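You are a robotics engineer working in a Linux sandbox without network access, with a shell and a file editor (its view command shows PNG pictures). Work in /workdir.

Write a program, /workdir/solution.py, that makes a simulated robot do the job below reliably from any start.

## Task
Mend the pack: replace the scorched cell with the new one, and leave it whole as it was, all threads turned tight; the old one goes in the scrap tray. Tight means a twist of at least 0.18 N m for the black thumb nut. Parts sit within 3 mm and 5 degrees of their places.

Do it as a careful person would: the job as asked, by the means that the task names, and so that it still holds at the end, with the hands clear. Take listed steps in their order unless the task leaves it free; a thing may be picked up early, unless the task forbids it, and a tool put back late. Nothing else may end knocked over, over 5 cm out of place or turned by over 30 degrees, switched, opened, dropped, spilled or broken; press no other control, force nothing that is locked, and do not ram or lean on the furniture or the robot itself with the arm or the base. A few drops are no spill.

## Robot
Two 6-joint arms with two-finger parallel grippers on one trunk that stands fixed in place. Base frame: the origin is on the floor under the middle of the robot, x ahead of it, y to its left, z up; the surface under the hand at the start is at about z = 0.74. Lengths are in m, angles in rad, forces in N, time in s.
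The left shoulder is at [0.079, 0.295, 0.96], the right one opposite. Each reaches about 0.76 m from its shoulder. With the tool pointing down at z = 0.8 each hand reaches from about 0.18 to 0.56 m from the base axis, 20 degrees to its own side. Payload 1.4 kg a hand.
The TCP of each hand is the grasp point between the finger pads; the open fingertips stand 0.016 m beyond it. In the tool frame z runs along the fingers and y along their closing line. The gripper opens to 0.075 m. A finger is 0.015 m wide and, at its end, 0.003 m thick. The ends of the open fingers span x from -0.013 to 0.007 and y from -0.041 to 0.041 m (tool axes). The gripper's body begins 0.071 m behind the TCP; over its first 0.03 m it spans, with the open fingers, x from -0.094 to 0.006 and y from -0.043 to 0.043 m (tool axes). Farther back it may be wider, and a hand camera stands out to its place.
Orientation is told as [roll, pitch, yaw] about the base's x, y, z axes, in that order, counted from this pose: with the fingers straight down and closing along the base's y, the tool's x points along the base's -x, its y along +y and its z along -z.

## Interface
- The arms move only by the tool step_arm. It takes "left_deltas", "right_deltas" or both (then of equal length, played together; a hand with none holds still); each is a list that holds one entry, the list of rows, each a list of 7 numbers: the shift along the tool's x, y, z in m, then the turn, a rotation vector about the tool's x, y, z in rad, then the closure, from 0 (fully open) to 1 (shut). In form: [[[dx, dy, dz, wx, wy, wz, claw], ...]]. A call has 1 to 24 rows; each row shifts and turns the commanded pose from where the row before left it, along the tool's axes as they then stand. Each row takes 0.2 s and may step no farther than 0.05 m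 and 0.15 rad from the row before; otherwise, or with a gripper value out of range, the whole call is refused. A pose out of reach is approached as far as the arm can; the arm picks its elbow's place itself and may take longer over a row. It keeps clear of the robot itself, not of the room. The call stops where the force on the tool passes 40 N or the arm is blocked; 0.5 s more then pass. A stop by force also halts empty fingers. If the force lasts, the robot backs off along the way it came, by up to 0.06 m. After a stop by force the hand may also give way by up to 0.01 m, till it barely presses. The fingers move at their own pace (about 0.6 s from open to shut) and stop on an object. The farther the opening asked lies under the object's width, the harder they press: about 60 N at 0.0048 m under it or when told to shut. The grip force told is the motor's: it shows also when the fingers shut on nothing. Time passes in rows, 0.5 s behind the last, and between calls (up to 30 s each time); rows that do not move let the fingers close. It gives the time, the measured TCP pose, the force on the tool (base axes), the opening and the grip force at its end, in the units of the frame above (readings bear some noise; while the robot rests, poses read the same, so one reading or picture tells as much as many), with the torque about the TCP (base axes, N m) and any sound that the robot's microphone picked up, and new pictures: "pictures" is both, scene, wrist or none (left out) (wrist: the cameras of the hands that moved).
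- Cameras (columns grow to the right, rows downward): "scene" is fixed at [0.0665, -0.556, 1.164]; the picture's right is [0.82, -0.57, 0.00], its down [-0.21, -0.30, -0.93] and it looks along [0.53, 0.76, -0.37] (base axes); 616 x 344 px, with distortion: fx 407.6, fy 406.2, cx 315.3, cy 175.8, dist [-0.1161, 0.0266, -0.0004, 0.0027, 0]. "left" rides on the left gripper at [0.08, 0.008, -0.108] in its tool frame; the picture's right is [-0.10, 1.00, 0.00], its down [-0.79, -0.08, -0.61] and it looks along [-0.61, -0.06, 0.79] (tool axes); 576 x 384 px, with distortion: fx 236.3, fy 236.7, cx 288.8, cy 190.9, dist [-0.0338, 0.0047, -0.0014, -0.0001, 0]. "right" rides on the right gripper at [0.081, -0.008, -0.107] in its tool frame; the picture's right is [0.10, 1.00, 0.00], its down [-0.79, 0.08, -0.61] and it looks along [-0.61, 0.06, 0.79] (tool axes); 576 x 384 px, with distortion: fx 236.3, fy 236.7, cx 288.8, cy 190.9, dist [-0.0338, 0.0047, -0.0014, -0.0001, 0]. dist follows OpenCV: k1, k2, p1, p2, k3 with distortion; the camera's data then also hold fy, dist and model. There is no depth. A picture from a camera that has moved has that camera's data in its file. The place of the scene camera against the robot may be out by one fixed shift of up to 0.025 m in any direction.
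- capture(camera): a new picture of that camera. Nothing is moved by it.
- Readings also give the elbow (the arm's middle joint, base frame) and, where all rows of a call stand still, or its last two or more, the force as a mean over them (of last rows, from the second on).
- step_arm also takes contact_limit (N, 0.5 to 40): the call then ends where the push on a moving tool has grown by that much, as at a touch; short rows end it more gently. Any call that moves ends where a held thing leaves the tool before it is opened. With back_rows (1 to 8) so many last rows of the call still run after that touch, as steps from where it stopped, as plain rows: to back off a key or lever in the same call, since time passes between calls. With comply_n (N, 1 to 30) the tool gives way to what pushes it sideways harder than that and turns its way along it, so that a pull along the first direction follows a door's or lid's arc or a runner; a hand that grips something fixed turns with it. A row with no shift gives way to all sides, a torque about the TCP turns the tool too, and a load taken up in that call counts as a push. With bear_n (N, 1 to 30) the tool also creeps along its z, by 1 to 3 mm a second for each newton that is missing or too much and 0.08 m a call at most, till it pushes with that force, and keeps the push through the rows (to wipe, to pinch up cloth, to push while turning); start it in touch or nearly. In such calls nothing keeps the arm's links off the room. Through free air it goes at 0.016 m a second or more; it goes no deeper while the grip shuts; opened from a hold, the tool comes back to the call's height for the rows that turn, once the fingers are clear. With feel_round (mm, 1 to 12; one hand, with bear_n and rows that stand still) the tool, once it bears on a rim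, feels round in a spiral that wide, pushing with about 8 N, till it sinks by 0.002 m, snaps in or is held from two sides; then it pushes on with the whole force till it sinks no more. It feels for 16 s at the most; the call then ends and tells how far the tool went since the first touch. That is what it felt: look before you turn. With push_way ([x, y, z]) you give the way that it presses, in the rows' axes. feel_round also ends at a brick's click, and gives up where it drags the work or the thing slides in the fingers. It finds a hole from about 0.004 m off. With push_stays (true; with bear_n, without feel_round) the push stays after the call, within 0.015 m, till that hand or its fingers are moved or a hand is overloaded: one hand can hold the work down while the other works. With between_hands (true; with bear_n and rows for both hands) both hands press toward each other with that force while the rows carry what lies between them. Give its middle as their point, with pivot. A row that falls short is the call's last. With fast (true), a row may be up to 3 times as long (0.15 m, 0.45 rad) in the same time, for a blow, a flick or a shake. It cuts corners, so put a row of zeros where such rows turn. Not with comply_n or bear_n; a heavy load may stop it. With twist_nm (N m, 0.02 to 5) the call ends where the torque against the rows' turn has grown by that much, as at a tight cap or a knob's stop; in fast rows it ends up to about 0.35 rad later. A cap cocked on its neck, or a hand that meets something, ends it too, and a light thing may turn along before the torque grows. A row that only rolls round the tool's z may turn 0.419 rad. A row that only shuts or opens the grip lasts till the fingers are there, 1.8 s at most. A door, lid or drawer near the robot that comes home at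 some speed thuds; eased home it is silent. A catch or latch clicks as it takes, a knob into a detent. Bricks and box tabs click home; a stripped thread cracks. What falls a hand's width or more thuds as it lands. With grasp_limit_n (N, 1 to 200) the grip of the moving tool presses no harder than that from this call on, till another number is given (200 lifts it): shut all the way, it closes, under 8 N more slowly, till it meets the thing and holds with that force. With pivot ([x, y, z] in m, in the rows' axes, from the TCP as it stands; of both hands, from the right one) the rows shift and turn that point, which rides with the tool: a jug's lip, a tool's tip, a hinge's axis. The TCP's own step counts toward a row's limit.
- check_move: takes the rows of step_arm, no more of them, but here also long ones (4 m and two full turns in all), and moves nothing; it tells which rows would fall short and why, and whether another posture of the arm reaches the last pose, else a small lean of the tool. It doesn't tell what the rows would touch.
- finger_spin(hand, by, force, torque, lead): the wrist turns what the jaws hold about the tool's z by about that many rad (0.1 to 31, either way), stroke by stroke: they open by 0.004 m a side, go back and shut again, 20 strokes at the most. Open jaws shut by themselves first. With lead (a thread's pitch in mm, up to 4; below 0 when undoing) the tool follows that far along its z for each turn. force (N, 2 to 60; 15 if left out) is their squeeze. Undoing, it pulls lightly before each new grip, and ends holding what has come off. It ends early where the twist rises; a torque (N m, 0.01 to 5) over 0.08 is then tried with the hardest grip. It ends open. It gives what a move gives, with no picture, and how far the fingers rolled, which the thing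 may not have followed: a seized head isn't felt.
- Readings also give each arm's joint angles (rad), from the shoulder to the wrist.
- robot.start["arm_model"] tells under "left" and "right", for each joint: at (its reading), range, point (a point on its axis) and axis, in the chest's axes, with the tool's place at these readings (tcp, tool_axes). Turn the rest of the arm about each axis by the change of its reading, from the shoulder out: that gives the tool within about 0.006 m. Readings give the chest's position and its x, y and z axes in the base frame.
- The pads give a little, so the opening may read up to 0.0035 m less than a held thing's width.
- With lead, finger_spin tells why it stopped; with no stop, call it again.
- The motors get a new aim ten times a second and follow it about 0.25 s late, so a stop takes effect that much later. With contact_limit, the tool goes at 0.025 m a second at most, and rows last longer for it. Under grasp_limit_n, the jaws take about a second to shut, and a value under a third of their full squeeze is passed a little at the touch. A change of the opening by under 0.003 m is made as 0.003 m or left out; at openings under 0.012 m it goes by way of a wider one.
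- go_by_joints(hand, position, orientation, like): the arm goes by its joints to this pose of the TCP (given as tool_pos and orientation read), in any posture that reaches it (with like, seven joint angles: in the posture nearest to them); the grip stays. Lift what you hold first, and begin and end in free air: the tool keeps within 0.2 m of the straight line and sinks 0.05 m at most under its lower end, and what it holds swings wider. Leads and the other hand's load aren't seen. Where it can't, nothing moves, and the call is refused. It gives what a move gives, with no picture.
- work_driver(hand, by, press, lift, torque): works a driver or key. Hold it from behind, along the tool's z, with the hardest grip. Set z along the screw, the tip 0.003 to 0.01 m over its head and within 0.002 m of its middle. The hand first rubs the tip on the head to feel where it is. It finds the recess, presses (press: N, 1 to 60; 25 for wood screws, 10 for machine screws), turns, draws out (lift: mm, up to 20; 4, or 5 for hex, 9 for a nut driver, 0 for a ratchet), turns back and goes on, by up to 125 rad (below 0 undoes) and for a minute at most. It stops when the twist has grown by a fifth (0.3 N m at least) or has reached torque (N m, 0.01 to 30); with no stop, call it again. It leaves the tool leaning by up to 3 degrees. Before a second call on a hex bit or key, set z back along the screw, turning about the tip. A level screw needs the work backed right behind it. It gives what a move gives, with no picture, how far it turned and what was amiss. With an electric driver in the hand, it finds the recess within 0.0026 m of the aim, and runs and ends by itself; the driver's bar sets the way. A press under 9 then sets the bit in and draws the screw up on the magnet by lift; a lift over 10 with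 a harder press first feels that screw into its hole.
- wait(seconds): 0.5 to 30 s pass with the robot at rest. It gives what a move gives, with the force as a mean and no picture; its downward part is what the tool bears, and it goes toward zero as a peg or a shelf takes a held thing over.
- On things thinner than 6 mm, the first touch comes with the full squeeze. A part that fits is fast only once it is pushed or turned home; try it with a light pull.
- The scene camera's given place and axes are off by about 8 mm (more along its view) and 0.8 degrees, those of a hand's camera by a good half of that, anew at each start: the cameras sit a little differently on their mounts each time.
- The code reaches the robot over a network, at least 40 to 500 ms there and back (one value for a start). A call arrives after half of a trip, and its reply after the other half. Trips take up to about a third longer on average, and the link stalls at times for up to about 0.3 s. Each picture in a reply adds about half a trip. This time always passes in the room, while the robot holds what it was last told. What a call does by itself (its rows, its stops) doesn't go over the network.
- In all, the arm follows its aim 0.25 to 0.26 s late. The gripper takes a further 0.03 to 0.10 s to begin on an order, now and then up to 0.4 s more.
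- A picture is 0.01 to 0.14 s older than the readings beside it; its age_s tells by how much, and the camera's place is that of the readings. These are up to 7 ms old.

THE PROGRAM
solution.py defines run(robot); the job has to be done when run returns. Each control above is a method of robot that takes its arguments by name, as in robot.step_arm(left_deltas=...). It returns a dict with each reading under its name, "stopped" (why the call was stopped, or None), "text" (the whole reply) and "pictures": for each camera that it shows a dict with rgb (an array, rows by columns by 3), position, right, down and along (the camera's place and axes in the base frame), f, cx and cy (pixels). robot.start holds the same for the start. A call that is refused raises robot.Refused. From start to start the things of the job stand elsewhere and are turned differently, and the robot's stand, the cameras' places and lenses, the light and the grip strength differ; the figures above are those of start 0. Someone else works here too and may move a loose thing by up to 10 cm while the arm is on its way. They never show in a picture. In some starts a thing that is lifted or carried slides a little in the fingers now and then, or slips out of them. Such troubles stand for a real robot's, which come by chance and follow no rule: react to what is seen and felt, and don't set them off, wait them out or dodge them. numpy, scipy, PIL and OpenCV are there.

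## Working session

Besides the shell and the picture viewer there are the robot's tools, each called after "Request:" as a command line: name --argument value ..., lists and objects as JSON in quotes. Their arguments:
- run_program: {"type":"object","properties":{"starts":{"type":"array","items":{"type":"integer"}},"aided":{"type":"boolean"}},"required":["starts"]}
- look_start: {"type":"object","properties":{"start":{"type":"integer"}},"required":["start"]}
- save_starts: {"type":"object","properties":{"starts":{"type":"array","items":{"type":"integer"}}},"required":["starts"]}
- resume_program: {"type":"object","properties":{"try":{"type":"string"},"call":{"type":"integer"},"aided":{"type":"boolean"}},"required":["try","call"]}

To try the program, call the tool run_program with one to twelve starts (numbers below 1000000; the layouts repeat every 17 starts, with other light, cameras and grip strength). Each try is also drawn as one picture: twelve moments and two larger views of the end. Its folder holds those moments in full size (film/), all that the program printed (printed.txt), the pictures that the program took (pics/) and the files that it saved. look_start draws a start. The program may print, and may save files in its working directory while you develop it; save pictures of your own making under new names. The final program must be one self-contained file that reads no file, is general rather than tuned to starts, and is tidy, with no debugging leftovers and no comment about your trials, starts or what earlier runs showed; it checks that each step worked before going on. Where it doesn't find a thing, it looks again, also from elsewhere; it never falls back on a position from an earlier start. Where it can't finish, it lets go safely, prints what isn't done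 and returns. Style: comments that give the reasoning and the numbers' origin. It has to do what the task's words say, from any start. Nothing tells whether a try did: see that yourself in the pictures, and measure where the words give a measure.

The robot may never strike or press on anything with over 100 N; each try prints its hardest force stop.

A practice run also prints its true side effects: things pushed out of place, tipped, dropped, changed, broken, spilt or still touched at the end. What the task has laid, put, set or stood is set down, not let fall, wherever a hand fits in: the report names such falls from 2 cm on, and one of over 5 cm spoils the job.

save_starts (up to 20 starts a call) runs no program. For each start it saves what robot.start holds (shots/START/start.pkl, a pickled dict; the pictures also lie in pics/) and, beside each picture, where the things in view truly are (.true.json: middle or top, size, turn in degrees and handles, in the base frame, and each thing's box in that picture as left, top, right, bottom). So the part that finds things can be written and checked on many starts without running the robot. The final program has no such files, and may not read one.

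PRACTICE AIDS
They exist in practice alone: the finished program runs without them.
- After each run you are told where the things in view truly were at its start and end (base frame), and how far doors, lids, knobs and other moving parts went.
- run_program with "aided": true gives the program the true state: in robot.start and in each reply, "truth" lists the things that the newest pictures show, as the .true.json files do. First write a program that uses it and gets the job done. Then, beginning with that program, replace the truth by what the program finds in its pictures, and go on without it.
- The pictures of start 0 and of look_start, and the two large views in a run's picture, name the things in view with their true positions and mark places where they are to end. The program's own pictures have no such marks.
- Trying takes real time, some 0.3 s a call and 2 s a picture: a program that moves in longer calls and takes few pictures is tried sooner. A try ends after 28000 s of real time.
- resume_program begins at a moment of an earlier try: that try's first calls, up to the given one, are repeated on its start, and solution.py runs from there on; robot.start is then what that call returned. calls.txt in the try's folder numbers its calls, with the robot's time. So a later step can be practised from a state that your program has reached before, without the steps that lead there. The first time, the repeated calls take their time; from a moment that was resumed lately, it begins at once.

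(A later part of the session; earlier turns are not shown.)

```bash
cd /workdir && cat src/e_bench.py
```

```text
# ---------------------------------------------------------------- knowing the bench

class Thing:
    """A body and what is known of it. Its pose is told in the bench frame, or in its holder's tool frame.

    seat: its place in the pack. While it is seated there, it is a landmark.
    nook: where on the mat it is best put aside, so that the others find room too.
    """

    def __init__(self, name, shape, seat=None, nook=(-100, 100)):
        self.name, self.shape, self.seat, self.nook = name, shape, seat, np.array(nook) * MM
        self.pose, self.floor = seat, 0 if seat is None else seat[2, 3]
        self.seated, self.missing = seat is not None, seat is None
        self.holder = self.taken = None  # taken: its pose in the fingers when they shut, or after it last slid

    @property
    def middle(self):
        return apply(self.pose, self.shape.middle)

    def guess(self, shift, angle):
        """Its likely pose on its floor, and the covariance of that for this leeway in mm and degrees."""
        place, firm = self.shape.laid(self.pose, self.floor), 0.7
        change = log(inv(self.pose) @ place)
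        if norm(change[:3]) > 5 * MM or norm(change[3:]) > 8 * DEG:  # it is leaning on something
            place, firm = self.pose, 3
        return place, self.doubt(inv(place) @ pose(self.middle), spread((shift, shift, firm), (firm, firm, angle)))

    def doubt(self, frame, covariance):
        """A covariance, told about a frame in the thing's own, in its own axes. A round thing's spin is left alone."""
        carry = adjoint(frame)
        carry[5] *= not self.shape.is_round
        return carry @ covariance @ carry.T


class Relief:
    """How high these things stand over each cell of the bench."""

    CELL, HALF = 2.5 * MM, 240
    FLOOR = np.stack(np.meshgrid(*[np.arange(-HALF, HALF + 1) * CELL] * 2, [0], indexing="ij"), axis=-1)[:, :, 0]

    def __init__(self, things):
        points = np.vstack([apply(thing.pose, thing.shape.points) for thing in things])
        self.heights, self.widened = np.zeros(self.FLOOR.shape[:2], np.float32), {}
        np.maximum.at(self.heights, self.cells(points), points[:, 2])

    @classmethod
    def cells(cls, points):
        at = np.clip(np.rint(points[..., :2] / cls.CELL).astype(int) + cls.HALF, 0, 2 * cls.HALF)
        return at[..., 0], at[..., 1]

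    def within(self, margin):
        """The greatest height within this margin of each cell."""
        if margin not in self.widened:
            disc = cv2.getStructuringElement(cv2.MORPH_ELLIPSE, (2 * round(margin / self.CELL) + 1,) * 2)
            self.widened[margin] = cv2.dilate(self.heights, disc)
        return self.widened[margin]

    def gap(self, frames, points, margin, floor=0):
        """For each frame, the least height of its points over whatever stands within the margin."""
        heights, gaps = np.maximum(self.within(margin), floor), []
        for some in np.array_split(frames, len(frames) // 1000 + 1):
            moved = apply(some, points)
            gaps.append((moved[..., 2] - heights[self.cells(moved)]).min(-1))
        return np.concatenate(gaps)


def finger_points(opening):
    return np.vstack([FINGER_POINTS[side] + side * opening / 2 * Y for side in (-1, 1)])


def arch(heights):
    """The lowest arch over a row of heights."""
    ramps = 0.05 * np.linspace(-1, 1, 101)[:, None] ** 3 * np.arange(len(heights))
    return ((heights - ramps).max(1, keepdims=True) + ramps).min(0)


# The left hand's lookouts (x, y, z in mm, yaw and tilt in degrees); the right one's are their mirror images.
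# Between them they show the mat all round the pack, and they turn each joint far enough to tell its errors.
LOOKOUTS = ((-130, 20, 200, 0, 5), (-70, -110, 190, -15, 30), (-10, 90, 180, -85, 22), (-70, 170, 180, 30, 15))
FAR_LOOKOUTS = ((-170, 250, 200, 0, 0), (20, 290, 180, -70, 15), (-200, -100, 200, -30, 0), (20, -60, 180, -75, 35))


class Bench:
    """What is on the bench, kept up to date from the hands' pictures, and safe ways for the hands over it."""

    def __init__(self, robot):
        self.arms = [Arm(robot, "left"), Arm(robot, "right")]
        self.fixture, self.base = Thing("fixture", FIXTURE, pose()), Thing("base", BASE, pose())
        self.cells = [Thing("cell", GOOD_CELL, pose((0, y * MM, CELL_SEAT))) for y in SOCKETS]
        self.strip = Thing("contact strip", STRIP, up(STRIP_SEAT), (-100, 0))
        self.cover = Thing("cover", COVER, up(COVER_SEAT), (-170, 0))
        self.nuts = [Thing(side + " nut", NUT, pose((0, y * MM, NUT_SEAT)), (-100, 1.7 * y)) for side, y in zip(("left", "right"), STUDS)]
        self.tray, self.new_cell = Thing("scrap tray", TRAY), Thing("new cell", GOOD_CELL)
        self.leaflet, self.holder = self.scenery = Thing("leaflet", LEAFLET), Thing("cell holder", HOLDER)  # only to be kept clear of
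        self.things = [self.fixture, self.base, *self.cells, self.strip, self.cover, *self.nuts, *self.scenery, self.tray, self.new_cell]
        self.bare = np.zeros(Relief.FLOOR.shape[:2], bool)  # where the mat showed when last seen
        self.arm, self.sight = self.arms[0], None  # the arm at work, and its last picture

    def relief(self, without=None):
        return Relief([thing for thing in self.things if not (thing.missing or thing.holder or thing is without)])

    # ------------------------------------------------------------ looking

    def bodies(self, sought):
        """The known things, and them and the hand as bodies; those in `sought` numbered, at the poses it gives."""
        arm, numbers = self.arm, {thing: k + 1 for k, thing in enumerate(sought)}
        things = [thing for thing in self.things if thing in sought or not thing.missing and thing.holder in (None, arm)]
        bodies = []
        for thing in things:
            place, rides = sought[thing][0] if thing in sought else thing.pose, thing.holder is arm
            number = numbers.get(thing, 0 if thing.seated else None)
            bodies.append(Body(thing.shape.solids, inv(arm.mount) @ place if rides else place, rides, number))
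        return things, bodies + arm.hand() + [Body(MAT, pose(), False, None)]

    def fit(self, picture, sought, unsteady=0):
        """Fits the view, and the things in `sought`, which gives a pose and a covariance for each."""
        view, doubt, _ = self.arm.view()
        # The bench frame goes with the pack, which has half a millimetre of play on its fixture.
        sought = {**sought, self.fixture: (pose(), spread((0.5, 0.5, 0.2), (0.1, 0.1, 0.2)) + unsteady)}
        return Fit(picture, view, self.bodies(sought)[1], [doubt + unsteady] + [doubt for _, doubt in sought.values()])

    def fit_with_held(self, picture, sought):
        """Fits these things and the held part, with ever more leeway for that until its outline is found."""
        part, number, best = self.arm.held, len(sought) + 1, None
        for shift, angle in ((0.6, 1), (4, 7), (9, 20)):
            # The jaws leave it free to slide and turn in their own plane only.
            doubt = part.doubt(inv(part.taken) @ pose(GRIP), spread((shift, 0.4, shift), (0.7 + angle / 8, angle, 0.7 + angle / 8)))
            fit = self.fit(picture, {**sought, part: (part.taken, doubt)})
            slid = fit.shift[6 * number:6 * number + 6]
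            strained = slid @ np.linalg.pinv(doubt, hermitian=True) @ slid > 12
            merit = fit.quality(number) - 0.1 * strained - 0.005 * shift
            if best is None or merit > best[0]:
                best = merit, fit, shift
            if merit > 0.65 and not strained:
                break
        merit, fit, shift = best
        if merit > 0.3:
            part.pose = self.arm.mount @ fit.pose(number)
            part.taken = part.pose if shift > 1 else part.taken
        return fit

    def look(self, thing=None, shift=2, angle=2):
        """Takes a picture and learns all it can from it. Returns whether `thing` is within this leeway of its place."""
        arm = self.arm
        picture = arm.picture()
        sought = {thing: thing.guess(shift, angle)} if thing else {}
        fit = self.fit_with_held(picture, sought) if arm.held else self.fit(picture, sought)
        if thing and fit.quality(1) < 0.5:
            thing.missing = True
            fit = self.fit(picture, {})
        elif thing:
            thing.pose, thing.missing = fit.pose(1), False
        due, found = fit.due[0] + fit.due[-1], fit.found[0] + fit.found[-1]
        if found > 0.4 * due or due < 20:
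            arm.learn(fit.shift[:6], fit.doubt[:6, :6])
        self.take_stock(picture, thing)
        return thing is not None and not thing.missing

    def take_stock(self, picture, checked):
        """Notes where the mat is bare, and misses the loose things in whose places it shows."""
        things, bodies = self.bodies({})
        sight = self.sight = Sight(picture, self.arm.view()[0], bodies)
        for index, thing in enumerate(things):
            own = (sight.owner == index) & (sight.depth > 0)
            if not (thing.seated or thing.holder or thing is checked) and own.sum() >= 15 and sight.mat[own].mean() > 0.65:
                thing.missing = True
        in_sight = cv2.erode(((sight.owner == len(bodies) - 1) & (sight.depth > 0) & (sight.depth < 0.5)).astype(np.uint8), np.ones((5, 5)))
        at, seen = sight.find(Relief.FLOOR)
        self.bare = np.where(seen & (in_sight[at] > 0), sight.mat[at], self.bare)

    def spot(self, thing, sight=None, beat=0.25):
        """Searches a picture, by default the last, for a thing. A sighting counts if its merit beats the one given.

        Returns the merit: the likeness in colour times the share of outline found, less for a far or partial view.
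        """
        sight, shape, was_missing = sight or self.sight, thing.shape, thing.missing
        thing.missing = True
        others = sight.hand + [body._replace(number=None) for body in self.bodies({})[1] if not body.rides]
        sight, thing.missing = Sight(sight.picture, sight.view, others), was_missing
        step = max(round(shape.size / 20 / Relief.CELL), 2)
        spots = (Relief.FLOOR + self.relief(thing).within(Relief.CELL)[..., None] * Z)[::step, ::step].reshape(-1, 3)
        guesses = sight.scan(shape, spots[(spots[:, 2] < 0.1) & (np.abs(spots[:, 0]) < 0.35)], np.arange(0, 360, 15) * DEG)
        # What slips from the fingers may also have stayed where it was, or have dropped into its seat.
        for guess in guesses + [place for place in (thing.pose, thing.seat) if place is not None]:
            leeway = 2 + shape.size / MM / 40
            doubt = thing.doubt(inv(guess) @ pose(apply(guess, shape.middle)), spread((leeway, leeway, 1.5), (1.5, 1.5, 5)))
            fit = Fit(sight.picture, sight.view, others + [Body(shape.solids, guess, False, 1)], [spread(0.01, 0.01), doubt])
            place = max((fit.pose(1) @ flip for flip in shape.flips), key=lambda place: sight.agreement(shape, place))
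            merit = sight.likeness(shape, place, pose()[None])[0] * fit.found[1] / (fit.due[1] + 15)
            if fit.quality(1) > 0.5 and merit > beat:
                beat, thing.pose, thing.missing = merit, place, False
                thing.floor = apply(guess, shape.points)[:, 2].min()
        return beat

    def visit(self, lookout):
        x, y, z, yaw, tilt = lookout
        side = self.arm.side
        self.travel(tool_pose(np.array([x, side * y, z]) * MM, side * yaw * DEG, tilt * DEG), roughly=True)
        self.look()

    def find(self, thing):
        """Searches for a missing thing: from where the hand is, then from both hands' lookouts, nearest first."""
        self.travel(self.arm.tool, roughly=True)
        self.look()
        last = thing.nook if thing.pose is None else thing.middle[:2]
        for arm in sorted(self.arms, key=lambda arm: arm is not self.arm):
            for lookout in sorted(LOOKOUTS + FAR_LOOKOUTS, key=lambda at: norm(np.array([at[0], arm.side * at[1]]) * MM - last)):
                self.spot(thing)
                if not thing.missing:
                    return
                self.use(arm)
                self.visit(lookout)
        self.spot(thing)
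        if thing.missing:
            raise Unfinished(f"the {thing.name} is nowhere to be seen")

    def lost(self):
        return [thing for thing in self.things if thing.missing and thing not in self.scenery]

    def find_pack(self, pack):
        """Searches the present view for the whole pack, and ties this arm's bench frame to it."""
        arm = self.arm
        picture, (view, _, _) = arm.picture(), arm.view()
        # Until then the camera's pitch is off by some degrees, so the pack may seem to hover or to be sunk.
        others = arm.hand() + [Body(MAT, up(-0.1), False, None)]
        guesses = Sight(picture, view, others).scan(pack, Relief.FLOOR[140:320:5, 80:400:5].reshape(-1, 3), np.arange(-80, 81, 10) * DEG, rise=20 * MM)
        fits = [Fit(picture, view, others + [Body(pack.solids, guess, False, 1)], [spread(0.01, 0.01), spread((6, 6, 10), 4)]) for guess in guesses]
        fit = max(fits, key=lambda fit: fit.quality(1), default=None)
        if fit is None or fit.quality(1) < 0.6 or fit.found[1] < 100:
            return False
        place = fit.pose(1)
        arm.bench = arm.bench @ pose(place[:3, 3] * [1, 1, 0], log(place)[3:] * Z)
        seen, doubt = view @ place, arm.doubt
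        weight = inv(adjoint(seen) @ spread(2, 1) @ adjoint(seen).T)
        for _ in range(3):  # the step is too large for one linear update
            arm.doubt = doubt
            view, before, _ = arm.view()
            after = inv(inv(before) + weight)
            arm.learn(after @ weight @ log(seen @ inv(view)), after)
        return True

    def find_leaflet(self, sights):
        """Places the leaflet behind the pack so that these pictures show the mat before its foot, and not on it."""
        points = np.array([(x, y, max(x, 0) * np.tan(60 * DEG)) for x in (-20, -6, 4, 12) for y in range(-200, 201, 25)]) * MM
        grid = np.stack(np.meshgrid(np.arange(60, 280, 6), np.arange(-300, 301, 15), 0), axis=-1).reshape(-1, 1, 3)
        places = (pose(grid * MM) @ turn(np.arange(-30, 31, 3) * DEG)).reshape(-1, 4, 4)
        right, wrong = np.zeros((2, len(places)))
        for sight in sights:
            at, seen = sight.find(apply(places, points))
            fits = sight.mat[at] == (points[:, 0] < 0)
            right, wrong = right + (seen & fits).sum(1), wrong + (seen & ~fits).sum(1)
        best = (right - 2 * wrong).argmax()
        if right[best] > 4 * wrong[best]:
            self.leaflet.pose, self.leaflet.missing = places[best], False

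    def survey(self):
        """Has each arm find its own fingers and the pack, and look over the bench."""
        pack = Shape([solid.moved(thing.pose) for thing in self.things if thing.seated for solid in thing.shape.solids])
        for arm in self.arms:
            self.use(arm)

            def near_robot(y, z, yaw, tilt):
                """Goes to a pose in the base frame, short of the bench's things and above the pack's height."""
                self.travel(inv(arm.bench) @ tool_pose((0.26, arm.side * y, z), arm.side * yaw * DEG, tilt * DEG), roughly=True)
                return True

            arm.play(arm.pause(1, OPEN))
            if not any(near_robot(y, 0.91, 0, -15) and arm.find_fingers() for y in (0.28, 0.15, 0.4)):
                raise Unfinished(f"the {arm.name} hand's fingers aren't seen against the mat")
            views = ((0.14, -10, 25), (0.08, -35, 25), (0.25, -30, 20), (0.14, 25, 25), (0.2, -10, 5))
            if not any(near_robot(y, 1.02, yaw, tilt) and self.find_pack(pack) for y, yaw, tilt in views):
                raise Unfinished(f"the {arm.name} hand doesn't see the pack")
            if arm is self.arms[0]:
                self.arms[1].bench = arm.bench
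            for lookout in (None,) + LOOKOUTS:
                self.visit(lookout) if lookout else self.look()
                for thing in self.things:
                    if thing.missing:
                        self.spot(thing)

    # ------------------------------------------------------------ travelling

    def use(self, arm):
        """Puts this arm to work, and the other out of its way."""
        for other in self.arms:
            if other is not arm:
                self.route(other, other.home)
        self.arm = arm

    def travel(self, goal, roughly=False):
        """Takes the hand to the lowest safe place straight over a goal; with `roughly`, over the nearest in reach."""
        end, room = self.arm.solve(goal, spare=0.12 * roughly)
        if room < 0 and not roughly:
            raise Mishap(f"a pose is out of the {self.arm.name} arm's reach")
        self.route(self.arm, end)

    def route(self, arm, end):
        """Goes straight up, and along the joints' direct way to these readings, arched over what is in the way."""
        relief = self.relief()
        points = np.vstack([finger_points(arm.width), BODY_POINTS] + ([apply(arm.held.pose, arm.held.shape.sparse)] if arm.held else []))
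        path = np.linspace(arm.joints, end, 40)
        direct = poses = arm.true_pose(path)[0]
        lift = np.zeros(len(path))
        for _ in range(6):
            # It stays 12 mm above a cell's height everywhere, since a loose thing may have been moved.
            short = 12 * MM - relief.gap(poses, points, 15 * MM, floor=65 * MM)
            if short.max() < 3 * MM:
                break
            lift = arch(np.maximum(lift + short, 0))
            path = arm.solve(up(lift) @ direct, path)[0]
            poses = arm.true_pose(path)[0]
        else:
            raise Mishap(f"the {arm.name} arm has no clear way")
        # The arm trails its aim by a quarter of a second: a row at rest keeps it from cutting the corner.
        rows = arm.rows_by_joints(path[:1], 0.02) + arm.pause() if lift[0] > 3 * MM else []
        arm.play(rows + arm.rows_by_joints(path, 0.03 if arm.held else 0.04))
        arm.wound[:] = 0
        arm.correct(poses[-1], 0.4)
        arm.wound[:] = 0
```

```bash
cd /workdir && cat src/f_hands.py
```

```text
# ---------------------------------------------------------------- picking and placing

# Where a part is to go: the poses that will do, a bonus for each, and the motions (in the bench frame)
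# that the hand must be able to make from there.
Goals = namedtuple("Goals", "places bonus motions")
LIFT = up([0, 30 * MM])
REGRASP = 0.06  # the merit that one more putting down and picking up is worth


class Handler(Bench):
    """Moves parts about. A hand pose's merit is mainly the room, in rad, that it leaves the arm's joints."""

    def room(self, arm, shape, hands, relief, motions):
        """The joints' room at these hand poses and through the motions; -1 where the hand would touch something."""
        flat = hands.reshape(-1, 4, 4)
        room = np.full(len(flat), -1.0)
        at = np.flatnonzero((flat[:, 2, 2] < -0.45) & (np.abs(flat[:, 2, 1]) < 0.3))  # pointing down, jaws about level
        at = at[relief.gap(flat[at], BODY_POINTS, 10 * MM) > 8 * MM]
        at = at[relief.gap(flat[at], np.vstack([finger_points(shape.opening), finger_points(shape.width)]), 3 * MM) > 2.5 * MM]
        room[at] = np.inf
        for motion in motions:
            room[at] = np.minimum(room[at], arm.solve(motion @ flat[at])[1])
            at = at[room[at] > 0]
        # A near miss counts like a cramped joint.
        room[at] = np.minimum(room[at], np.maximum(0.12, 10 * relief.gap(flat[at], BODY_POINTS, 20 * MM)))
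        return room.reshape(hands.shape[:-2])

    def rate(self, arm, part, goals, grasps):
        """The merit of handling a part at each goal, in each of its spins, by each grasp."""
        hands = (goals.places[:, None] @ part.shape.spins)[:, :, None] @ grasps
        room = self.room(arm, part.shape, hands, self.relief(part), goals.motions)
        # At a tilt of 25 degrees a finger's wedge stands upright; from the front the camera sees the most.
        taste = -0.1 * np.abs(hands[..., 2, 0] + np.sin(25 * DEG)) - 0.3 * np.abs(hands[..., 2, 1]) - 0.03 * hands[..., 0, 0]
        merit = np.minimum(room, 0.25) + taste - 0.03 * (arm is not self.arm) + np.reshape(goals.bonus, (-1, 1, 1))
        return np.where(room > 0.06, merit, -np.inf)

    def space(self, part, places):
        """How far the part would be, at these poses, from anything but bare mat."""
        free = self.bare & (self.relief(part).within(Relief.CELL) == 0)
        free = cv2.distanceTransform(free.astype(np.uint8), cv2.DIST_L2, 5) * Relief.CELL
        return free[Relief.cells(apply(places, part.shape.sparse))].min(-1)

    def clearings(self, part, rest, yaws, count, apart):
        """The best few places on the mat before the pack where the part can be put down in this rest."""
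        spots = Relief.FLOOR[::4, ::4].reshape(-1, 3)
        spots = spots[(spots[:, 0] < -0.06) & (norm(spots[:, :2] - part.nook, axis=1) < 0.3)]
        places = pose(spots)[:, None] @ turn(yaws) @ rest
        space = self.space(part, places)
        bonus = np.where(space > 15 * MM, 3 * np.minimum(space - 35 * MM, 0), -np.inf) - 0.5 * norm(spots[:, :2] - part.nook, axis=1)[:, None]
        best, chosen = bonus.max(1), []
        while len(chosen) < count and best.max() > -np.inf:
            chosen.append(best.argmax())
            best[norm(spots - spots[chosen[-1]], axis=1) < apart] = -np.inf
        fine = bonus[chosen] > -np.inf
        return Goals(places[chosen][fine], bonus[chosen][fine], LIFT)

    def detours(self, part, direct):
        """Ways to a goal by putting the part down and taking it anew, from the merits of the direct ones.

        Returns the merit of each arm's each grasp, and the places to put it down with the merit of going on.
        """
        shape = part.shape
        halts = [self.clearings(part, rest, np.arange(0, 360 if abs(rest[2, 2]) < 0.5 else 1, 30) * DEG, 5, 80 * MM) for rest in shape.rests[:2]]
        halts = Goals(np.vstack([halt.places for halt in halts]), 0, LIFT)
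        tables = np.array([self.rate(arm, part, halts, shape.grasps).max(1) for arm in self.arms])  # arm, halt, grasp
        held = direct
        for _ in range(3):
            onward = np.minimum(tables, held[:, None]).max((0, 2), initial=-np.inf) - REGRASP
            held = np.maximum(direct, np.minimum(tables, onward[:, None]).max(1, initial=-np.inf))
        return held, halts, onward

    def direct(self, part, goals):
        """For each arm and grasp, the merit of the best goal."""
        return np.array([self.rate(arm, part, goals, part.shape.grasps).max((0, 1), initial=-np.inf) for arm in self.arms])

    def fetch(self, part, goals):
        """Gets the part into a hand so that it can be brought to one of the goals, and returns that one."""
        shape = part.shape
        for _ in range(4):
            if not part.holder:
                here = Goals(part.pose[None], 0, up([0, shape.draw if part.seated else 30 * MM]))
                picks = np.array([self.rate(arm, part, here, shape.grasps)[0] for arm in self.arms])  # arm, spin, grasp
                held = self.direct(part, goals)
                if np.minimum(picks.max(1), held).max() < 0:
                    held = self.detours(part, held)[0]
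                # The weaker end decides, and the other breaks ties.
                merit = np.minimum(picks, held[:, None]) + 0.1 * (picks + held[:, None])
                if merit.max() == -np.inf:
                    raise Mishap(f"no grasp brings the {part.name} to its place")
                arm, spin, grasp = np.unravel_index(merit.argmax(), merit.shape)
                if self.arms[arm] is not self.arm:
                    self.use(self.arms[arm])
                self.pick(part, shape.spins[spin] @ shape.grasps[grasp])
            elif part.holder is not self.arm:
                self.use(part.holder)
            goal = self.best_goal(part, goals)
            if goal is not None:
                return goal
            _, halts, onward = self.detours(part, self.direct(part, goals))
            halt = self.best_goal(part, halts, onward)
            if halt is None:
                raise Mishap(f"there is no place to take the {part.name} anew")
            self.set_down(part, halt)
        raise Mishap(f"the {part.name} doesn't come to lie right")

    def best_goal(self, part, goals, onward=np.inf):
        """The best of the goals for the part as it is held, or None."""
        merit, onward = self.rate(self.arm, part, goals, inv(part.pose)[None])[..., 0], np.reshape(onward, (-1, 1))
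        merit = np.minimum(merit, onward) + 0.1 * merit
        if merit.max(initial=-np.inf) == -np.inf:
            return None
        place, spin = np.unravel_index(merit.argmax(), merit.shape)
        return goals.places[place] @ part.shape.spins[spin]

    def watch(self, thing, shift, angle):
        """Looks at a thing, which has to be where it was."""
        if not self.look(thing, shift, angle):
            raise Mishap(f"the {thing.name} isn't where it was")
        for other in self.lost():
            self.spot(other)
            if other.missing:
                raise Mishap(f"the {other.name} isn't where it was")

    def pick(self, part, grasp):
        """Takes the part by this grasp, looking all the way down, and draws it clear."""
        arm, shape = self.arm, part.shape
        leeway = 1 if part.seated else 3
        self.travel(part.pose @ grasp)
        arm.play(arm.pause(1, shape.opening))
        self.watch(part, leeway, leeway)
        if not part.seated:
            now, flipped = (self.sight.agreement(shape, part.pose @ flip) for flip in (shape.flips[0], shape.flips[-1]))
            if flipped > now + 0.1:
                part.pose = part.pose @ shape.flips[-1]
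                raise Mishap(f"the {part.name} is the other way round")
            if self.room(arm, shape, part.pose @ grasp, self.relief(part), LIFT[:1]) < 0:
                raise Mishap(f"the {part.name} needs another grasp")
        for height in (28 * MM, 0):  # at the first, the fingertips are just above the part
            arm.move(up(height) @ part.pose @ grasp)
            self.watch(part, 1.5, 1.5)
            arm.settle(part.pose @ grasp if height == 0 else up(height) @ part.pose @ grasp, [GRIP], 2.5 * MM if height else 1 * MM)
        arm.play(arm.pause(1, 0), grasp_limit_n=shape.force)
        if abs(arm.width - shape.width) > 4 * MM:
            arm.play(arm.pause(1, shape.opening))
            raise Mishap(f"the fingers missed the {part.name}")
        draw = shape.draw if part.seated else 15 * MM
        start = arm.tool
        self.hold(part)
        self.rise(start, draw)
        self.look()

    def hold(self, part):
        """Notes that the jaws have shut on the part, which centres it between them."""
        place = inv(self.arm.tool) @ part.pose
        part.pose = part.taken = pose(-apply(place, part.shape.grip * Z)[1] * Y) @ place
        part.holder, part.seated, self.arm.held = self.arm, False, part

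    def rise(self, start, height):
        """Raises the hand straight up from this pose, in steps that keep it from dragging the pack sideways."""
        arm = self.arm
        for step in np.linspace(0, height, int(np.ceil(height / (9 * MM))) + 1)[1:]:
            arm.correct(arm.sideways(start, GRIP), 0.5)
            arm.move(up(step) @ start, 0.005)

    def lower(self, goal, heights, press=4 * MM):
        """Lowers the held part through these heights over its goal, until it bears. Returns its height then.

        It bears when it has fallen behind its aim by `press`; the arm pushes with about 1.4 N for each mm.
        """
        arm, part = self.arm, self.arm.held
        hand, point = goal @ inv(part.pose), apply(part.pose, part.shape.middle)
        least = (arm.read - arm.aim)[2, 3]
        for height in heights:
            arm.correct(arm.sideways(hand, point), 0.5)
            arm.move(up(height) @ hand, 0.005)
            lag = (arm.read - arm.aim)[2, 3]
            least = min(least, lag)
            if lag > least + press:
                arm.move(up(height + lag - least - 1 * MM) @ hand, 0.005)
                break
        return apply(arm.tool, point)[2] - apply(hand, point)[2]

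    def let_go(self, floor):
        """Opens the jaws and sees that the part stays put."""
        arm, part = self.arm, self.arm.held
        part.pose, part.floor, part.holder, arm.held = arm.tool @ part.pose, floor, None, None
        arm.play(arm.pause(1, part.shape.opening))
        self.watch(part, 2, 2)

    def set_down(self, part, goal, into=None):
        """Stands the held part on the mat, or in the tray `into`."""
        arm = self.arm
        self.travel(goal @ inv(part.pose))
        for height in (30 * MM, 10 * MM):
            if into:
                before = into.middle
                self.watch(into, 3, 2)
                goal = pose((into.middle - before) * [1, 1, 0]) @ goal
            else:
                self.look()
            if self.lost() or not into and self.space(part, goal) < 8 * MM:
                raise Mishap(f"the place for the {part.name} isn't free")
            if self.room(arm, part.shape, goal @ inv(part.pose), self.relief(), LIFT[:1]) < 0:
                raise Mishap(f"the {part.name} has shifted in the fingers")
            arm.move(up(height) @ goal @ inv(part.pose))
        if self.lower(goal, np.arange(6, -13, -3) * MM) > 7 * MM:
            raise Mishap(f"something is in the way of the {part.name}")
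        self.let_go(apply(goal, part.shape.points)[:, 2].min())

    def insert(self, part, goal):
        """Lowers the held part into the pack until it bears on its seat."""
        arm, shape = self.arm, part.shape

        def hand(height, offset=(0, 0, 0)):
            return pose(offset) @ up(height) @ goal @ inv(part.pose)

        # What is held hides much of the pack, so the first look is taken from a little aside.
        self.travel(hand(shape.draw, -45 * MM * X), roughly=True)
        self.look()
        self.travel(hand(0))
        self.look()
        if self.room(arm, shape, hand(0), self.relief(), up([0, shape.draw])) < 0.02:
            raise Mishap(f"the {part.name} has shifted in the fingers")
        over = shape.entry + 7 * MM
        if shape.draw > over + 10 * MM:  # a cell first passes between its neighbours, with 4 mm to spare
            arm.move(hand(shape.draw + 3 * MM))
            arm.settle(hand(shape.draw + 3 * MM), apply(part.pose, shape.keys), 1.2 * MM, level=True)
            if self.lower(goal, np.linspace(shape.draw, over, 6)) > over + 6 * MM:
                raise Mishap(f"the {part.name} doesn't pass")
        # A picture tells the least along its line of sight, so the retries go that way first.
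        ahead, aside = unit(hand(0)[:3, 0] * [1, 1, 0]), hand(0)[:3, 1]
        for a, b in ((0, 0), (1, 0), (-1, 0), (0, 1), (0, -1), (2, 0), (-2, 0), (0, 0)):
            offset = (a * ahead + b * aside) * 1.1 * MM
            arm.move(hand(over, offset), 0.005)
            arm.wound[:] = 0
            self.look()
            arm.move(hand(shape.entry + 1.5 * MM, offset), 0.003)
            arm.settle(hand(shape.entry + 1.5 * MM, offset), apply(part.pose, shape.keys), 0.5 * MM, level=True)
            heights = np.r_[shape.entry - np.arange(0, 9, 2) * MM, np.arange(shape.entry - 12 * MM, -2 * MM, -4 * MM)]
            heights = np.r_[heights, heights[-1] - np.arange(2.5, 11, 2.5) * MM]
            if self.lower(pose(offset) @ goal, heights) < min(3 * MM, shape.entry / 2):
                return
        raise Mishap(f"the {part.name} doesn't go in")
```

```bash
cd /workdir && cat src/g_job.py; cat mk.sh trace.py only_survey.py
```

```text
# ---------------------------------------------------------------- the job

PITCH = 1 * MM
NUT_FREE = NUT_SEAT + 5.8 * MM  # a nut leaves its thread here, still 2.5 mm down over the stud's tip
# The tilted hand turns a nut about the upright, between the yaws `low` and `high`, and goes back with open jaws.
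Strokes = namedtuple("Strokes", "arm tilt low high")


class Job(Handler):

    def plan_strokes(self, nut):
        """The arm and tilt with the longest stroke at this nut."""
        yaws, relief, plans = np.arange(-200, 201, 5) * DEG, self.relief(nut), []
        for arm in self.arms:
            for tilt in np.arange(20, 46, 5) * DEG:
                hands = tool_pose(apply(nut.seat, NUT.grip * Z), yaws, tilt)
                fine = self.room(arm, NUT, hands, relief, up([0, 16 * MM])) > 0.08
                ends = np.flatnonzero(np.diff(np.r_[0, fine, 0])).reshape(-1, 2)
                for first, last in ends:
                    span = min(yaws[last - 1] - yaws[first], 180 * DEG)
                    middle = (yaws[last - 1] + yaws[first]) / 2
                    merit = span - 1.5 * abs(tilt - 25 * DEG) - 20 * DEG * (arm is not self.arm)
                    plans.append((merit, Strokes(arm, tilt, middle - span / 2, middle + span / 2)))
        plans = [plan for plan in plans if plan[1].high - plan[1].low > 30 * DEG]
        if not plans:
            raise Unfinished(f"neither arm can turn the {nut.name}")
        return max(plans, key=lambda plan: plan[0])[1]

    @staticmethod
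    def at_nut(nut, strokes, yaw, rise=0):
        """The hand round the nut at this yaw, raised by `rise`."""
        return up(nut.floor - NUT_SEAT + rise) @ tool_pose(apply(nut.seat, NUT.grip * Z), yaw, strokes.tilt)

    @staticmethod
    def set_height(nut, height):
        nut.floor = float(np.clip(height, NUT_SEAT, NUT_FREE))
        nut.pose = up(nut.floor - NUT_SEAT) @ nut.seat

    def nut_height(self, nut):
        """Looks at a nut on its stud and returns its height as seen."""
        if not self.look(nut, 0.4, 0):
            nut.seated = False
            raise Mishap(f"the {nut.name} is off its stud")
        height = nut.pose[2, 3]
        self.set_height(nut, nut.floor)
        return height

    def reach_nut(self, nut, strokes, first, other):
        """Brings the open jaws round the nut at the yaw `first`, with looks over the whole stroke from `other`."""
        if strokes.arm is not self.arm:
            self.use(strokes.arm)
        for yaw in (other, (first + other) / 2, first):
            self.travel(self.at_nut(nut, strokes, yaw))
            self.look()
        self.arm.play(self.arm.pause(1, NUT.opening))
        self.arm.move(self.at_nut(nut, strokes, first))

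    def stroke(self, nut, strokes, start, end, **options):
        """Shuts the jaws on the nut and turns it, following its thread. Returns whether a twist stopped it."""
        arm = self.arm
        arm.wound[:] = 0
        arm.settle(self.at_nut(nut, strokes, start), [GRIP], 1 * MM)
        arm.play(arm.pause(1, 0), grasp_limit_n=NUT.force)
        if abs(arm.width - NUT.width) > 4 * MM:
            arm.play(arm.pause(1, NUT.opening))
            raise Mishap(f"the fingers missed the {nut.name}")
        yaws = np.linspace(start, end, 25)
        rises = np.clip(nut.floor + (yaws - start) / TURN * PITCH, NUT_SEAT, NUT_FREE) - nut.floor
        stopped = arm.play(arm.rows(self.at_nut(nut, strokes, yaws, rises), 0.04), **options)
        self.set_height(nut, nut.floor + (self.yaw(start) - start) / TURN * PITCH)
        return stopped

    def yaw(self, near):
        """The hand's yaw, within half a turn of `near`."""
        jaws = self.arm.tool[:3, 1]
        return near + (np.arctan2(-jaws[0], jaws[1]) - near + np.pi) % TURN - np.pi

    def go_back(self, nut, strokes, start):
        """Opens the jaws and takes them round the nut to the start of the next stroke."""
        arm = self.arm
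        yaws = np.linspace(np.clip(self.yaw((strokes.low + strokes.high) / 2), strokes.low, strokes.high), start, 25)
        arm.play(arm.pause(3, NUT.opening) + arm.rows(self.at_nut(nut, strokes, yaws), 0.04))

    def unscrew(self, nut):
        """Turns the nut off its thread, and ends holding it."""
        strokes = self.plan_strokes(nut)
        span = strokes.high - strokes.low
        self.reach_nut(nut, strokes, strokes.low, strokes.high)
        # The last stroke straddles the thread's end, so that the nut isn't let go once it is free.
        turning = max((NUT_FREE + 0.2 * MM - nut.floor) / PITCH * TURN - span / 2, 0)
        count = int(np.ceil(turning / span))
        for index, sweep in enumerate([turning / max(count, 1)] * count + [span] * int(np.ceil(3 * TURN / span))):
            if index % 4 == 0 or index >= count - 1:
                self.nut_height(nut)
            self.stroke(nut, strokes, strokes.low, strokes.low + sweep)
            if index >= count and self.lift_off(nut):
                return
            self.go_back(nut, strokes, strokes.low)
        raise Unfinished(f"the {nut.name} doesn't come off")

    def lift_off(self, nut):
        """Raises the gripped nut a little. If the pack comes along, it is still on its thread and is put back."""
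        arm, start = self.arm, self.arm.tool
        self.hold(nut)
        self.rise(start, 7 * MM)
        # The pack's end may have risen with it, so this view is left loose and isn't learnt from.
        doubt = nut.doubt(inv(nut.pose) @ pose(GRIP), spread((1.5, 0.5, 1.5), 1))
        fit = self.fit(arm.picture(), {nut: (nut.pose, doubt)}, unsteady=spread(1.5, 1))
        if (inv(fit.view) @ fit.pose(1))[2, 3] > NUT_FREE + 2 * MM:
            self.rise(up(7 * MM) @ start, NUT.draw - 5 * MM)
            self.look()
            return True
        arm.move(start, 0.005)
        nut.holder, nut.seated, arm.held = None, True, None
        self.set_height(nut, NUT_FREE)
        return False

    def start_nut(self, nut):
        """Puts the nut on its stud and turns it onto the thread before it is let go."""
        stud, tip = nut.seat[:3, 3], up(NUT_FREE - NUT_SEAT) @ nut.seat
        goal = self.fetch(nut, Goals(tip[None], 0, np.vstack([up([0, NUT.draw]), turn(np.array([-45, -90]) * DEG, Z, stud)])))
        arm = self.arm
        self.insert(nut, goal)
        hands = up(-1.5 * MM) @ turn(np.arange(0, -181, -5) * DEG, Z, stud) @ goal @ inv(nut.pose)
        hands = hands[np.logical_and.accumulate(arm.solve(hands)[1] > 0.03)]
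        arm.play(arm.rows(hands, 0.04))
        nut.holder, nut.seated, arm.held = None, True, None
        self.set_height(nut, NUT_FREE - 0.3 * MM)
        arm.play(arm.pause(1, NUT.opening))
        self.nut_height(nut)

    def screw_on(self, nut):
        """Runs the nut down and turns it tight."""
        if not nut.seated:
            self.start_nut(nut)
        strokes = self.plan_strokes(nut)
        span = strokes.high - strokes.low
        self.reach_nut(nut, strokes, strokes.high, strokes.low)
        for index in range(int(9 * TURN / span)):
            if index % 4 == 0:
                seen = self.nut_height(nut)
                if abs(seen - nut.floor) > 1 * MM:
                    self.set_height(nut, seen)
            if self.stroke(nut, strokes, strokes.high, strokes.low, twist_nm=0.3) and self.is_tight(nut, strokes):
                self.arm.play(self.arm.pause(1, NUT.opening))
                if self.nut_height(nut) < NUT_SEAT + 1.2 * MM:
                    return self.set_height(nut, NUT_SEAT)
                self.unscrew(nut)
                raise Mishap(f"the {nut.name} jammed above the cover")
            self.go_back(nut, strokes, strokes.high)
        raise Unfinished(f"the {nut.name} doesn't get tight")

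    def is_tight(self, nut, strokes):
        """Turns the gripped nut on by small steps, and tells whether the twist at rest gets to 0.38 N m.

        That is the 0.18 asked for and 0.2 for the joints' friction in the reading. The jaws slip at about 0.55.
        """
        arm = self.arm
        yaw = self.yaw((strokes.low + strokes.high) / 2)
        for yaw in np.arange(yaw - 3 * DEG, max(yaw - 30 * DEG, strokes.low - 4 * DEG), -4 * DEG):
            arm.play(arm.rows(self.at_nut(nut, strokes, yaw)) + arm.pause(3))
            if arm.reply[arm.name + "_torque"][2] > 0.38:
                return True
        return False

    def put_aside(self, part):
        """Stands a part upright on the mat."""
        if part.holder or part.seated or part.floor > 1 * MM or part.pose[2, 2] < 0.9:
            yaws = np.array([0] if part.shape.is_round else [0, -20, 20]) * DEG
            self.set_down(part, self.fetch(part, self.clearings(part, part.shape.rests[0], yaws, 20, 30 * MM)))

    def take_off(self, part):
        if part.shape is NUT and part.seated:
            self.unscrew(part)
        self.put_aside(part)

    def find_scorched(self):
        """Tells the scorched cell from the others by its colours, and returns it."""
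        for lookout in ((-60, 0, 150, 0, 25), (-60, 40, 150, -30, 25), (-70, -40, 170, 20, 15)):
            self.visit(lookout)
            odds = np.array([self.sight.agreement(SCORCHED_CELL, cell.pose) - self.sight.agreement(GOOD_CELL, cell.pose) for cell in self.cells])
            if (odds > 0).sum() == 1:
                cell = self.cells[odds.argmax()]
                cell.name, cell.shape = "scorched cell", SCORCHED_CELL
                return cell
        raise Mishap("no one cell looks scorched")

    def in_tray(self, cell):
        return not cell.holder and (np.abs(apply(inv(self.tray.pose), cell.middle)) < np.array([45, 65, 45]) * MM).all()

    def scrap(self, cell):
        """Stands the cell in the scrap tray."""
        if not self.in_tray(cell):
            spots = np.array([(x, y, 4) for x in (-20, 0, 20) for y in (-40, -20, 0, 20, 40)]) * MM
            places = pose(apply(self.tray.shape.laid(self.tray.pose, 0), spots))
            self.set_down(cell, self.fetch(cell, Goals(places, -norm(spots, axis=1), up([0, 45 * MM]))), into=self.tray)
        if not self.in_tray(cell):
            raise Mishap("the scorched cell isn't in the tray")
        self.things.remove(cell)

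    def is_home(self, part):
        """Whether the part lies in its seat: within 3 mm of it, the play that it has there, and fully down."""
        points = np.vstack([part.shape.keys, part.shape.middle])
        off = apply(part.pose, points) - apply(part.seat, points)
        return norm(off[:, :2], axis=1).max() < 3 * MM and np.abs(off[:, 2]).max() < 1.5 * MM

    def put_back(self, part):
        """Brings a cell, the strip or the cover into its seat."""
        if part.holder or not self.is_home(part):
            self.insert(part, self.fetch(part, Goals(part.seat[None], 0, up([0, part.shape.draw]))))
            self.let_go(part.seat[2, 3])
        if not self.is_home(part):
            raise Mishap(f"the {part.name} isn't down in its seat")
        part.pose, part.seated = part.shape.laid(part.pose, part.seat[2, 3]), True

    def persist(self, what, step, *parts):
        """Does a step of the job, taking it up again after a mishap, once all things are found again."""
        self.doing = what
        for _ in range(8):
            try:
                for thing in self.lost() if self.sight else []:
                    self.find(thing)
                return step(*parts)
            except Mishap as mishap:
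                print(f"While trying to {what}: {mishap}.")
                if not self.arm.held:
                    self.arm.play(self.arm.pause(1, max(self.arm.width, NUT.opening)))
        raise Unfinished("it went wrong eight times")

    def mend(self):
        self.persist("look over the bench", self.survey)
        self.persist("stand the new cell up", self.put_aside, self.new_cell)
        for part in self.nuts + [self.cover, self.strip]:
            self.persist(f"take off the {part.name}", self.take_off, part)
        old = self.persist("find the scorched cell", self.find_scorched)
        self.persist("put the scorched cell in the tray", self.scrap, old)
        self.new_cell.seat = old.seat
        for part in (self.new_cell, self.strip, self.cover):
            self.persist(f"put in the {part.name}", self.put_back, part)
        for nut in self.nuts[::-1]:
            self.persist(f"screw on the {nut.name}", self.screw_on, nut)

    def retire(self):
        for arm in sorted(self.arms, key=lambda arm: arm is not self.arm):
            self.route(arm, arm.home)


def run(robot):
    job = Job(robot)
    try:
        job.mend()
        print("The pack is mended.")
    except Unfinished as reason:
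        print(f"Not done: could not {job.doing}, as {reason}.")
    job.retire()
cat src/[a-g]_*.py > final.py
if [ "$1" = final ]; then cp final.py solution.py; else cat final.py trace.py > solution.py; fi
python3 -c "import solution"


# ======================================================= DEV ONLY
import pickle as _pk, time as _tm, traceback as _tb, sys as _sys, os as _os
_T = dict(job=None, depth=0, n=0, calls=0, out=None, tape=None, snaps=None, clock=0.0)
np.set_printoptions(precision=1, suppress=True, linewidth=200)
_SH = {k: v for k, v in globals().items() if isinstance(v, Shape)}

def _note(*a):
    if _T['out'] is None:
        _T['out'] = open('note.txt', 'w')
    print(f"{_T['clock']:6.1f} c{_T['calls']:<4d}" + ' ' * _T['depth'], *a, file=_T['out'], flush=True)

def _p(m):
    if m is None: return 'None'
    l = log(m)
    return f"[{l[0]/MM:.1f} {l[1]/MM:.1f} {l[2]/MM:.1f} | {l[3]/DEG:.1f} {l[4]/DEG:.1f} {l[5]/DEG:.1f}]"

def _hand(m):
    g = apply(m, GRIP) / MM
    return f"<{g[0]:.1f} {g[1]:.1f} {g[2]:.1f} yaw {np.arctan2(-m[0,1], m[1,1])/DEG:.0f} tilt {np.arctan2(-m[2,0], -m[2,2])/DEG:.0f} roll {np.arcsin(m[2,1])/DEG:.0f}>"

def _s(v):
    if isinstance(v, Thing): return v.name
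    if isinstance(v, Arm): return v.name
    if isinstance(v, Goals): return f"Goals({len(v.places)})"
    if isinstance(v, Strokes): return f"Strokes({v.arm.name} tilt {v.tilt/DEG:.0f} {v.low/DEG:.0f}..{v.high/DEG:.0f})"
    if isinstance(v, np.ndarray):
        if v.shape == (4, 4): return _hand(v) if v[2, 2] < -0.3 and abs(v[2, 1]) < 0.5 else _p(v)
        return f"array{v.shape}"
    if isinstance(v, (float, np.floating)): return f"{v:.4f}"
    if callable(v): return getattr(v, '__name__', 'fn')
    return str(v)[:60]

def _wrap(cls, name):
    inner = getattr(cls, name)
    def outer(self, *a, **k):
        _note(f"{name}({', '.join(map(_s, a))})")
        _T['depth'] += 1
        t = _tm.process_time()
        try:
            r = inner(self, *a, **k)
        except Exception as e:
            _T['depth'] -= 1
            _note(f"!! {name}: {type(e).__name__} {e}")
            raise
        _T['depth'] -= 1
        t = _tm.process_time() - t
        if r is not None or t > 2: _note(f"-> {_s(r)}" + (f"  cpu {t:.1f}" if t > 2 else ''))
        return r
    setattr(cls, name, outer)

def _pack(d):
    return {**d, 'rgb': cv2.imencode('.png', d['rgb'], [cv2.IMWRITE_PNG_COMPRESSION, 1])[1]}

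def _state(job):
    arms = [{k: (job.things.index(v) if k == 'held' and v else v) for k, v in vars(a).items() if k not in ('robot', 'reply')} for a in job.arms]
    things = [{**vars(t), 'shape': next(k for k, v in _SH.items() if v is t.shape), 'holder': t.holder and t.holder.name} for t in job.things]
    return dict(arms=arms, things=things, arm=job.arm.name, bare=np.packbits(job.bare))

class _Rec:
    def __init__(self, robot):
        self.robot, self.start, self.Refused = robot, robot.start, robot.Refused
        _T['tape'] = open('tape.pkl', 'wb'); _T['snaps'] = open('snaps.pkl', 'wb')
        _pk.dump(robot.start, _T['tape'])
    def __getattr__(self, name):
        def call(**k):
            r = getattr(self.robot, name)(**k)
            _T['calls'] += 1; _T['clock'] = r['clock']
            _pk.dump((name, k, {**r, 'pictures': {c: _pack(d) for c, d in r.get('pictures', {}).items()}}), _T['tape']); _T['tape'].flush()
            if r['stopped']: _note('STOP', r['stopped'])
            extra = [l for l in r['text'].split('\n') if 'sound' in l.lower() or 'heard' in l.lower() or 'short' in l.lower()]
            if extra: _note('TEXT', extra)
            return r
        return call

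_picture = Arm.picture
def _snap(self):
    p = _picture(self)
    f, chain = _sys._getframe(1), []
    loc = f.f_locals
    args = dict(thing=loc['thing'] and _T['job'].things.index(loc['thing']), shift=loc['shift'], angle=loc['angle']) if f.f_code.co_name == 'look' else {}
    while f and len(chain) < 8:
        if f.f_code.co_name not in ('outer', '<genexpr>'): chain.append(f.f_code.co_name)
        f = f.f_back
    _T['n'] += 1
    if _T['snaps']:
        _pk.dump(dict(n=_T['n'], call=_T['calls'], chain=chain, args=args, state=_state(_T['job']), picture=_pack(p.data), truth=self.reply.get('truth')), _T['snaps']); _T['snaps'].flush()
    return p
Arm.picture = _snap

_fit = Fit.__init__
def _fitted(self, *a):
    _fit(self, *a)
    if not _T.get('quiet'):
        _note('  fit', ' '.join(f"{int(f)}/{int(d)}" for f, d in zip(self.found, self.due)), 'view', self.shift[:3] / MM, self.shift[3:6] / DEG)
Fit.__init__ = _fitted

_look = Bench.look
def _looked(self, thing=None, *a):
    r = _look(self, thing, *a)
    arm = self.arm
    s = f"look#{_T['n']} {arm.name} {_hand(arm.tool)}"
    if thing: s += f" {thing.name} {r} {_p(thing.pose)}"
    if arm.held: s += f" HELD {_p(arm.tool @ arm.held.pose)} slid {_p(inv(arm.held.taken) @ arm.held.pose)}"
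    _note(s)
    return r
Bench.look = _looked

_spot = Bench.spot
def _spotted(self, thing, *a):
    t = _tm.process_time()
    _T['quiet'] = True
    r = _spot(self, thing, *a)
    _T['quiet'] = False
    _note(f"spot {thing.name} {r:.2f} {'' if thing.missing else _p(thing.pose)} cpu {_tm.process_time() - t:.1f}")
    return r
Bench.spot = _spotted

_play = Arm.play
def _played(self, rows, **k):
    try:
        return _play(self, rows, **k)
    finally:
        if 'pictures' not in k:
            _note(f"   . {self.name[0]} {len(rows)} {_hand(self.tool)} lag {(self.read - self.aim)[:3, 3] / MM} w {self.width / MM:.1f} F {np.array(self.reply[self.name + '_force'])} Tz {self.reply[self.name + '_torque'][2]}")
Arm.play = _played

for _c, _names in ((Arm, 'find_fingers'), (Bench, 'find find_pack survey use'), (Handler, 'fetch detours best_goal pick lower let_go set_down insert'),
                   (Job, 'plan_strokes nut_height unscrew lift_off start_nut screw_on is_tight find_scorched scrap put_back persist retire')):
    for _n in _names.split():
        if hasattr(_c, _n): _wrap(_c, _n)

_init = Job.__init__
def _made(self, robot):
    _T['job'] = self
    _init(self, robot)
Job.__init__ = _made

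_run = run
def run(robot):
    try:
        _run(_Rec(robot))
    except BaseException:
        _note(_tb.format_exc())
        print(_tb.format_exc()[-600:])
    _note('cpu total', _tm.process_time())

def _survey(self):
    pack = Shape([solid.moved(thing.pose) for thing in self.things if thing.seated for solid in thing.shape.solids])
    tr = {t['name']: t for t in self.arms[0].robot.start['truth']}
    b = tr.get('pack cover') or tr['five-cell pack base']
    true = pose(b['centre'][:2] + [0.74], np.radians(b['yaw'] + 90) * Z)
    for arm in self.arms:
        self.use(arm)
        def near_robot(y, z, yaw, tilt):
            self.travel(inv(arm.bench) @ tool_pose((0.26, arm.side * y, z), arm.side * yaw * DEG, tilt * DEG), roughly=True)
        arm.play(arm.pause(1, OPEN))
        for y in (0.28, 0.15):
            near_robot(y, 0.91, 0, -15); arm.find_fingers()
        for y, yaw, tilt in ((0.14, -10, 25), (0.08, -35, 25), (0.25, -30, 20), (0.14, 25, 25), (0.1, 0, 10), (0.0, 10, 20)):
            near_robot(y, 1.02, yaw, tilt); arm.picture()
        arm.bench = true; arm.doubt[FRAME, FRAME] = spread(3, 0.5)
        for lookout in LOOKOUTS + FAR_LOOKOUTS:
            self.visit(lookout)
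Bench.survey = _survey
def _mend(self):
    self.survey()
Job.mend = _mend
```

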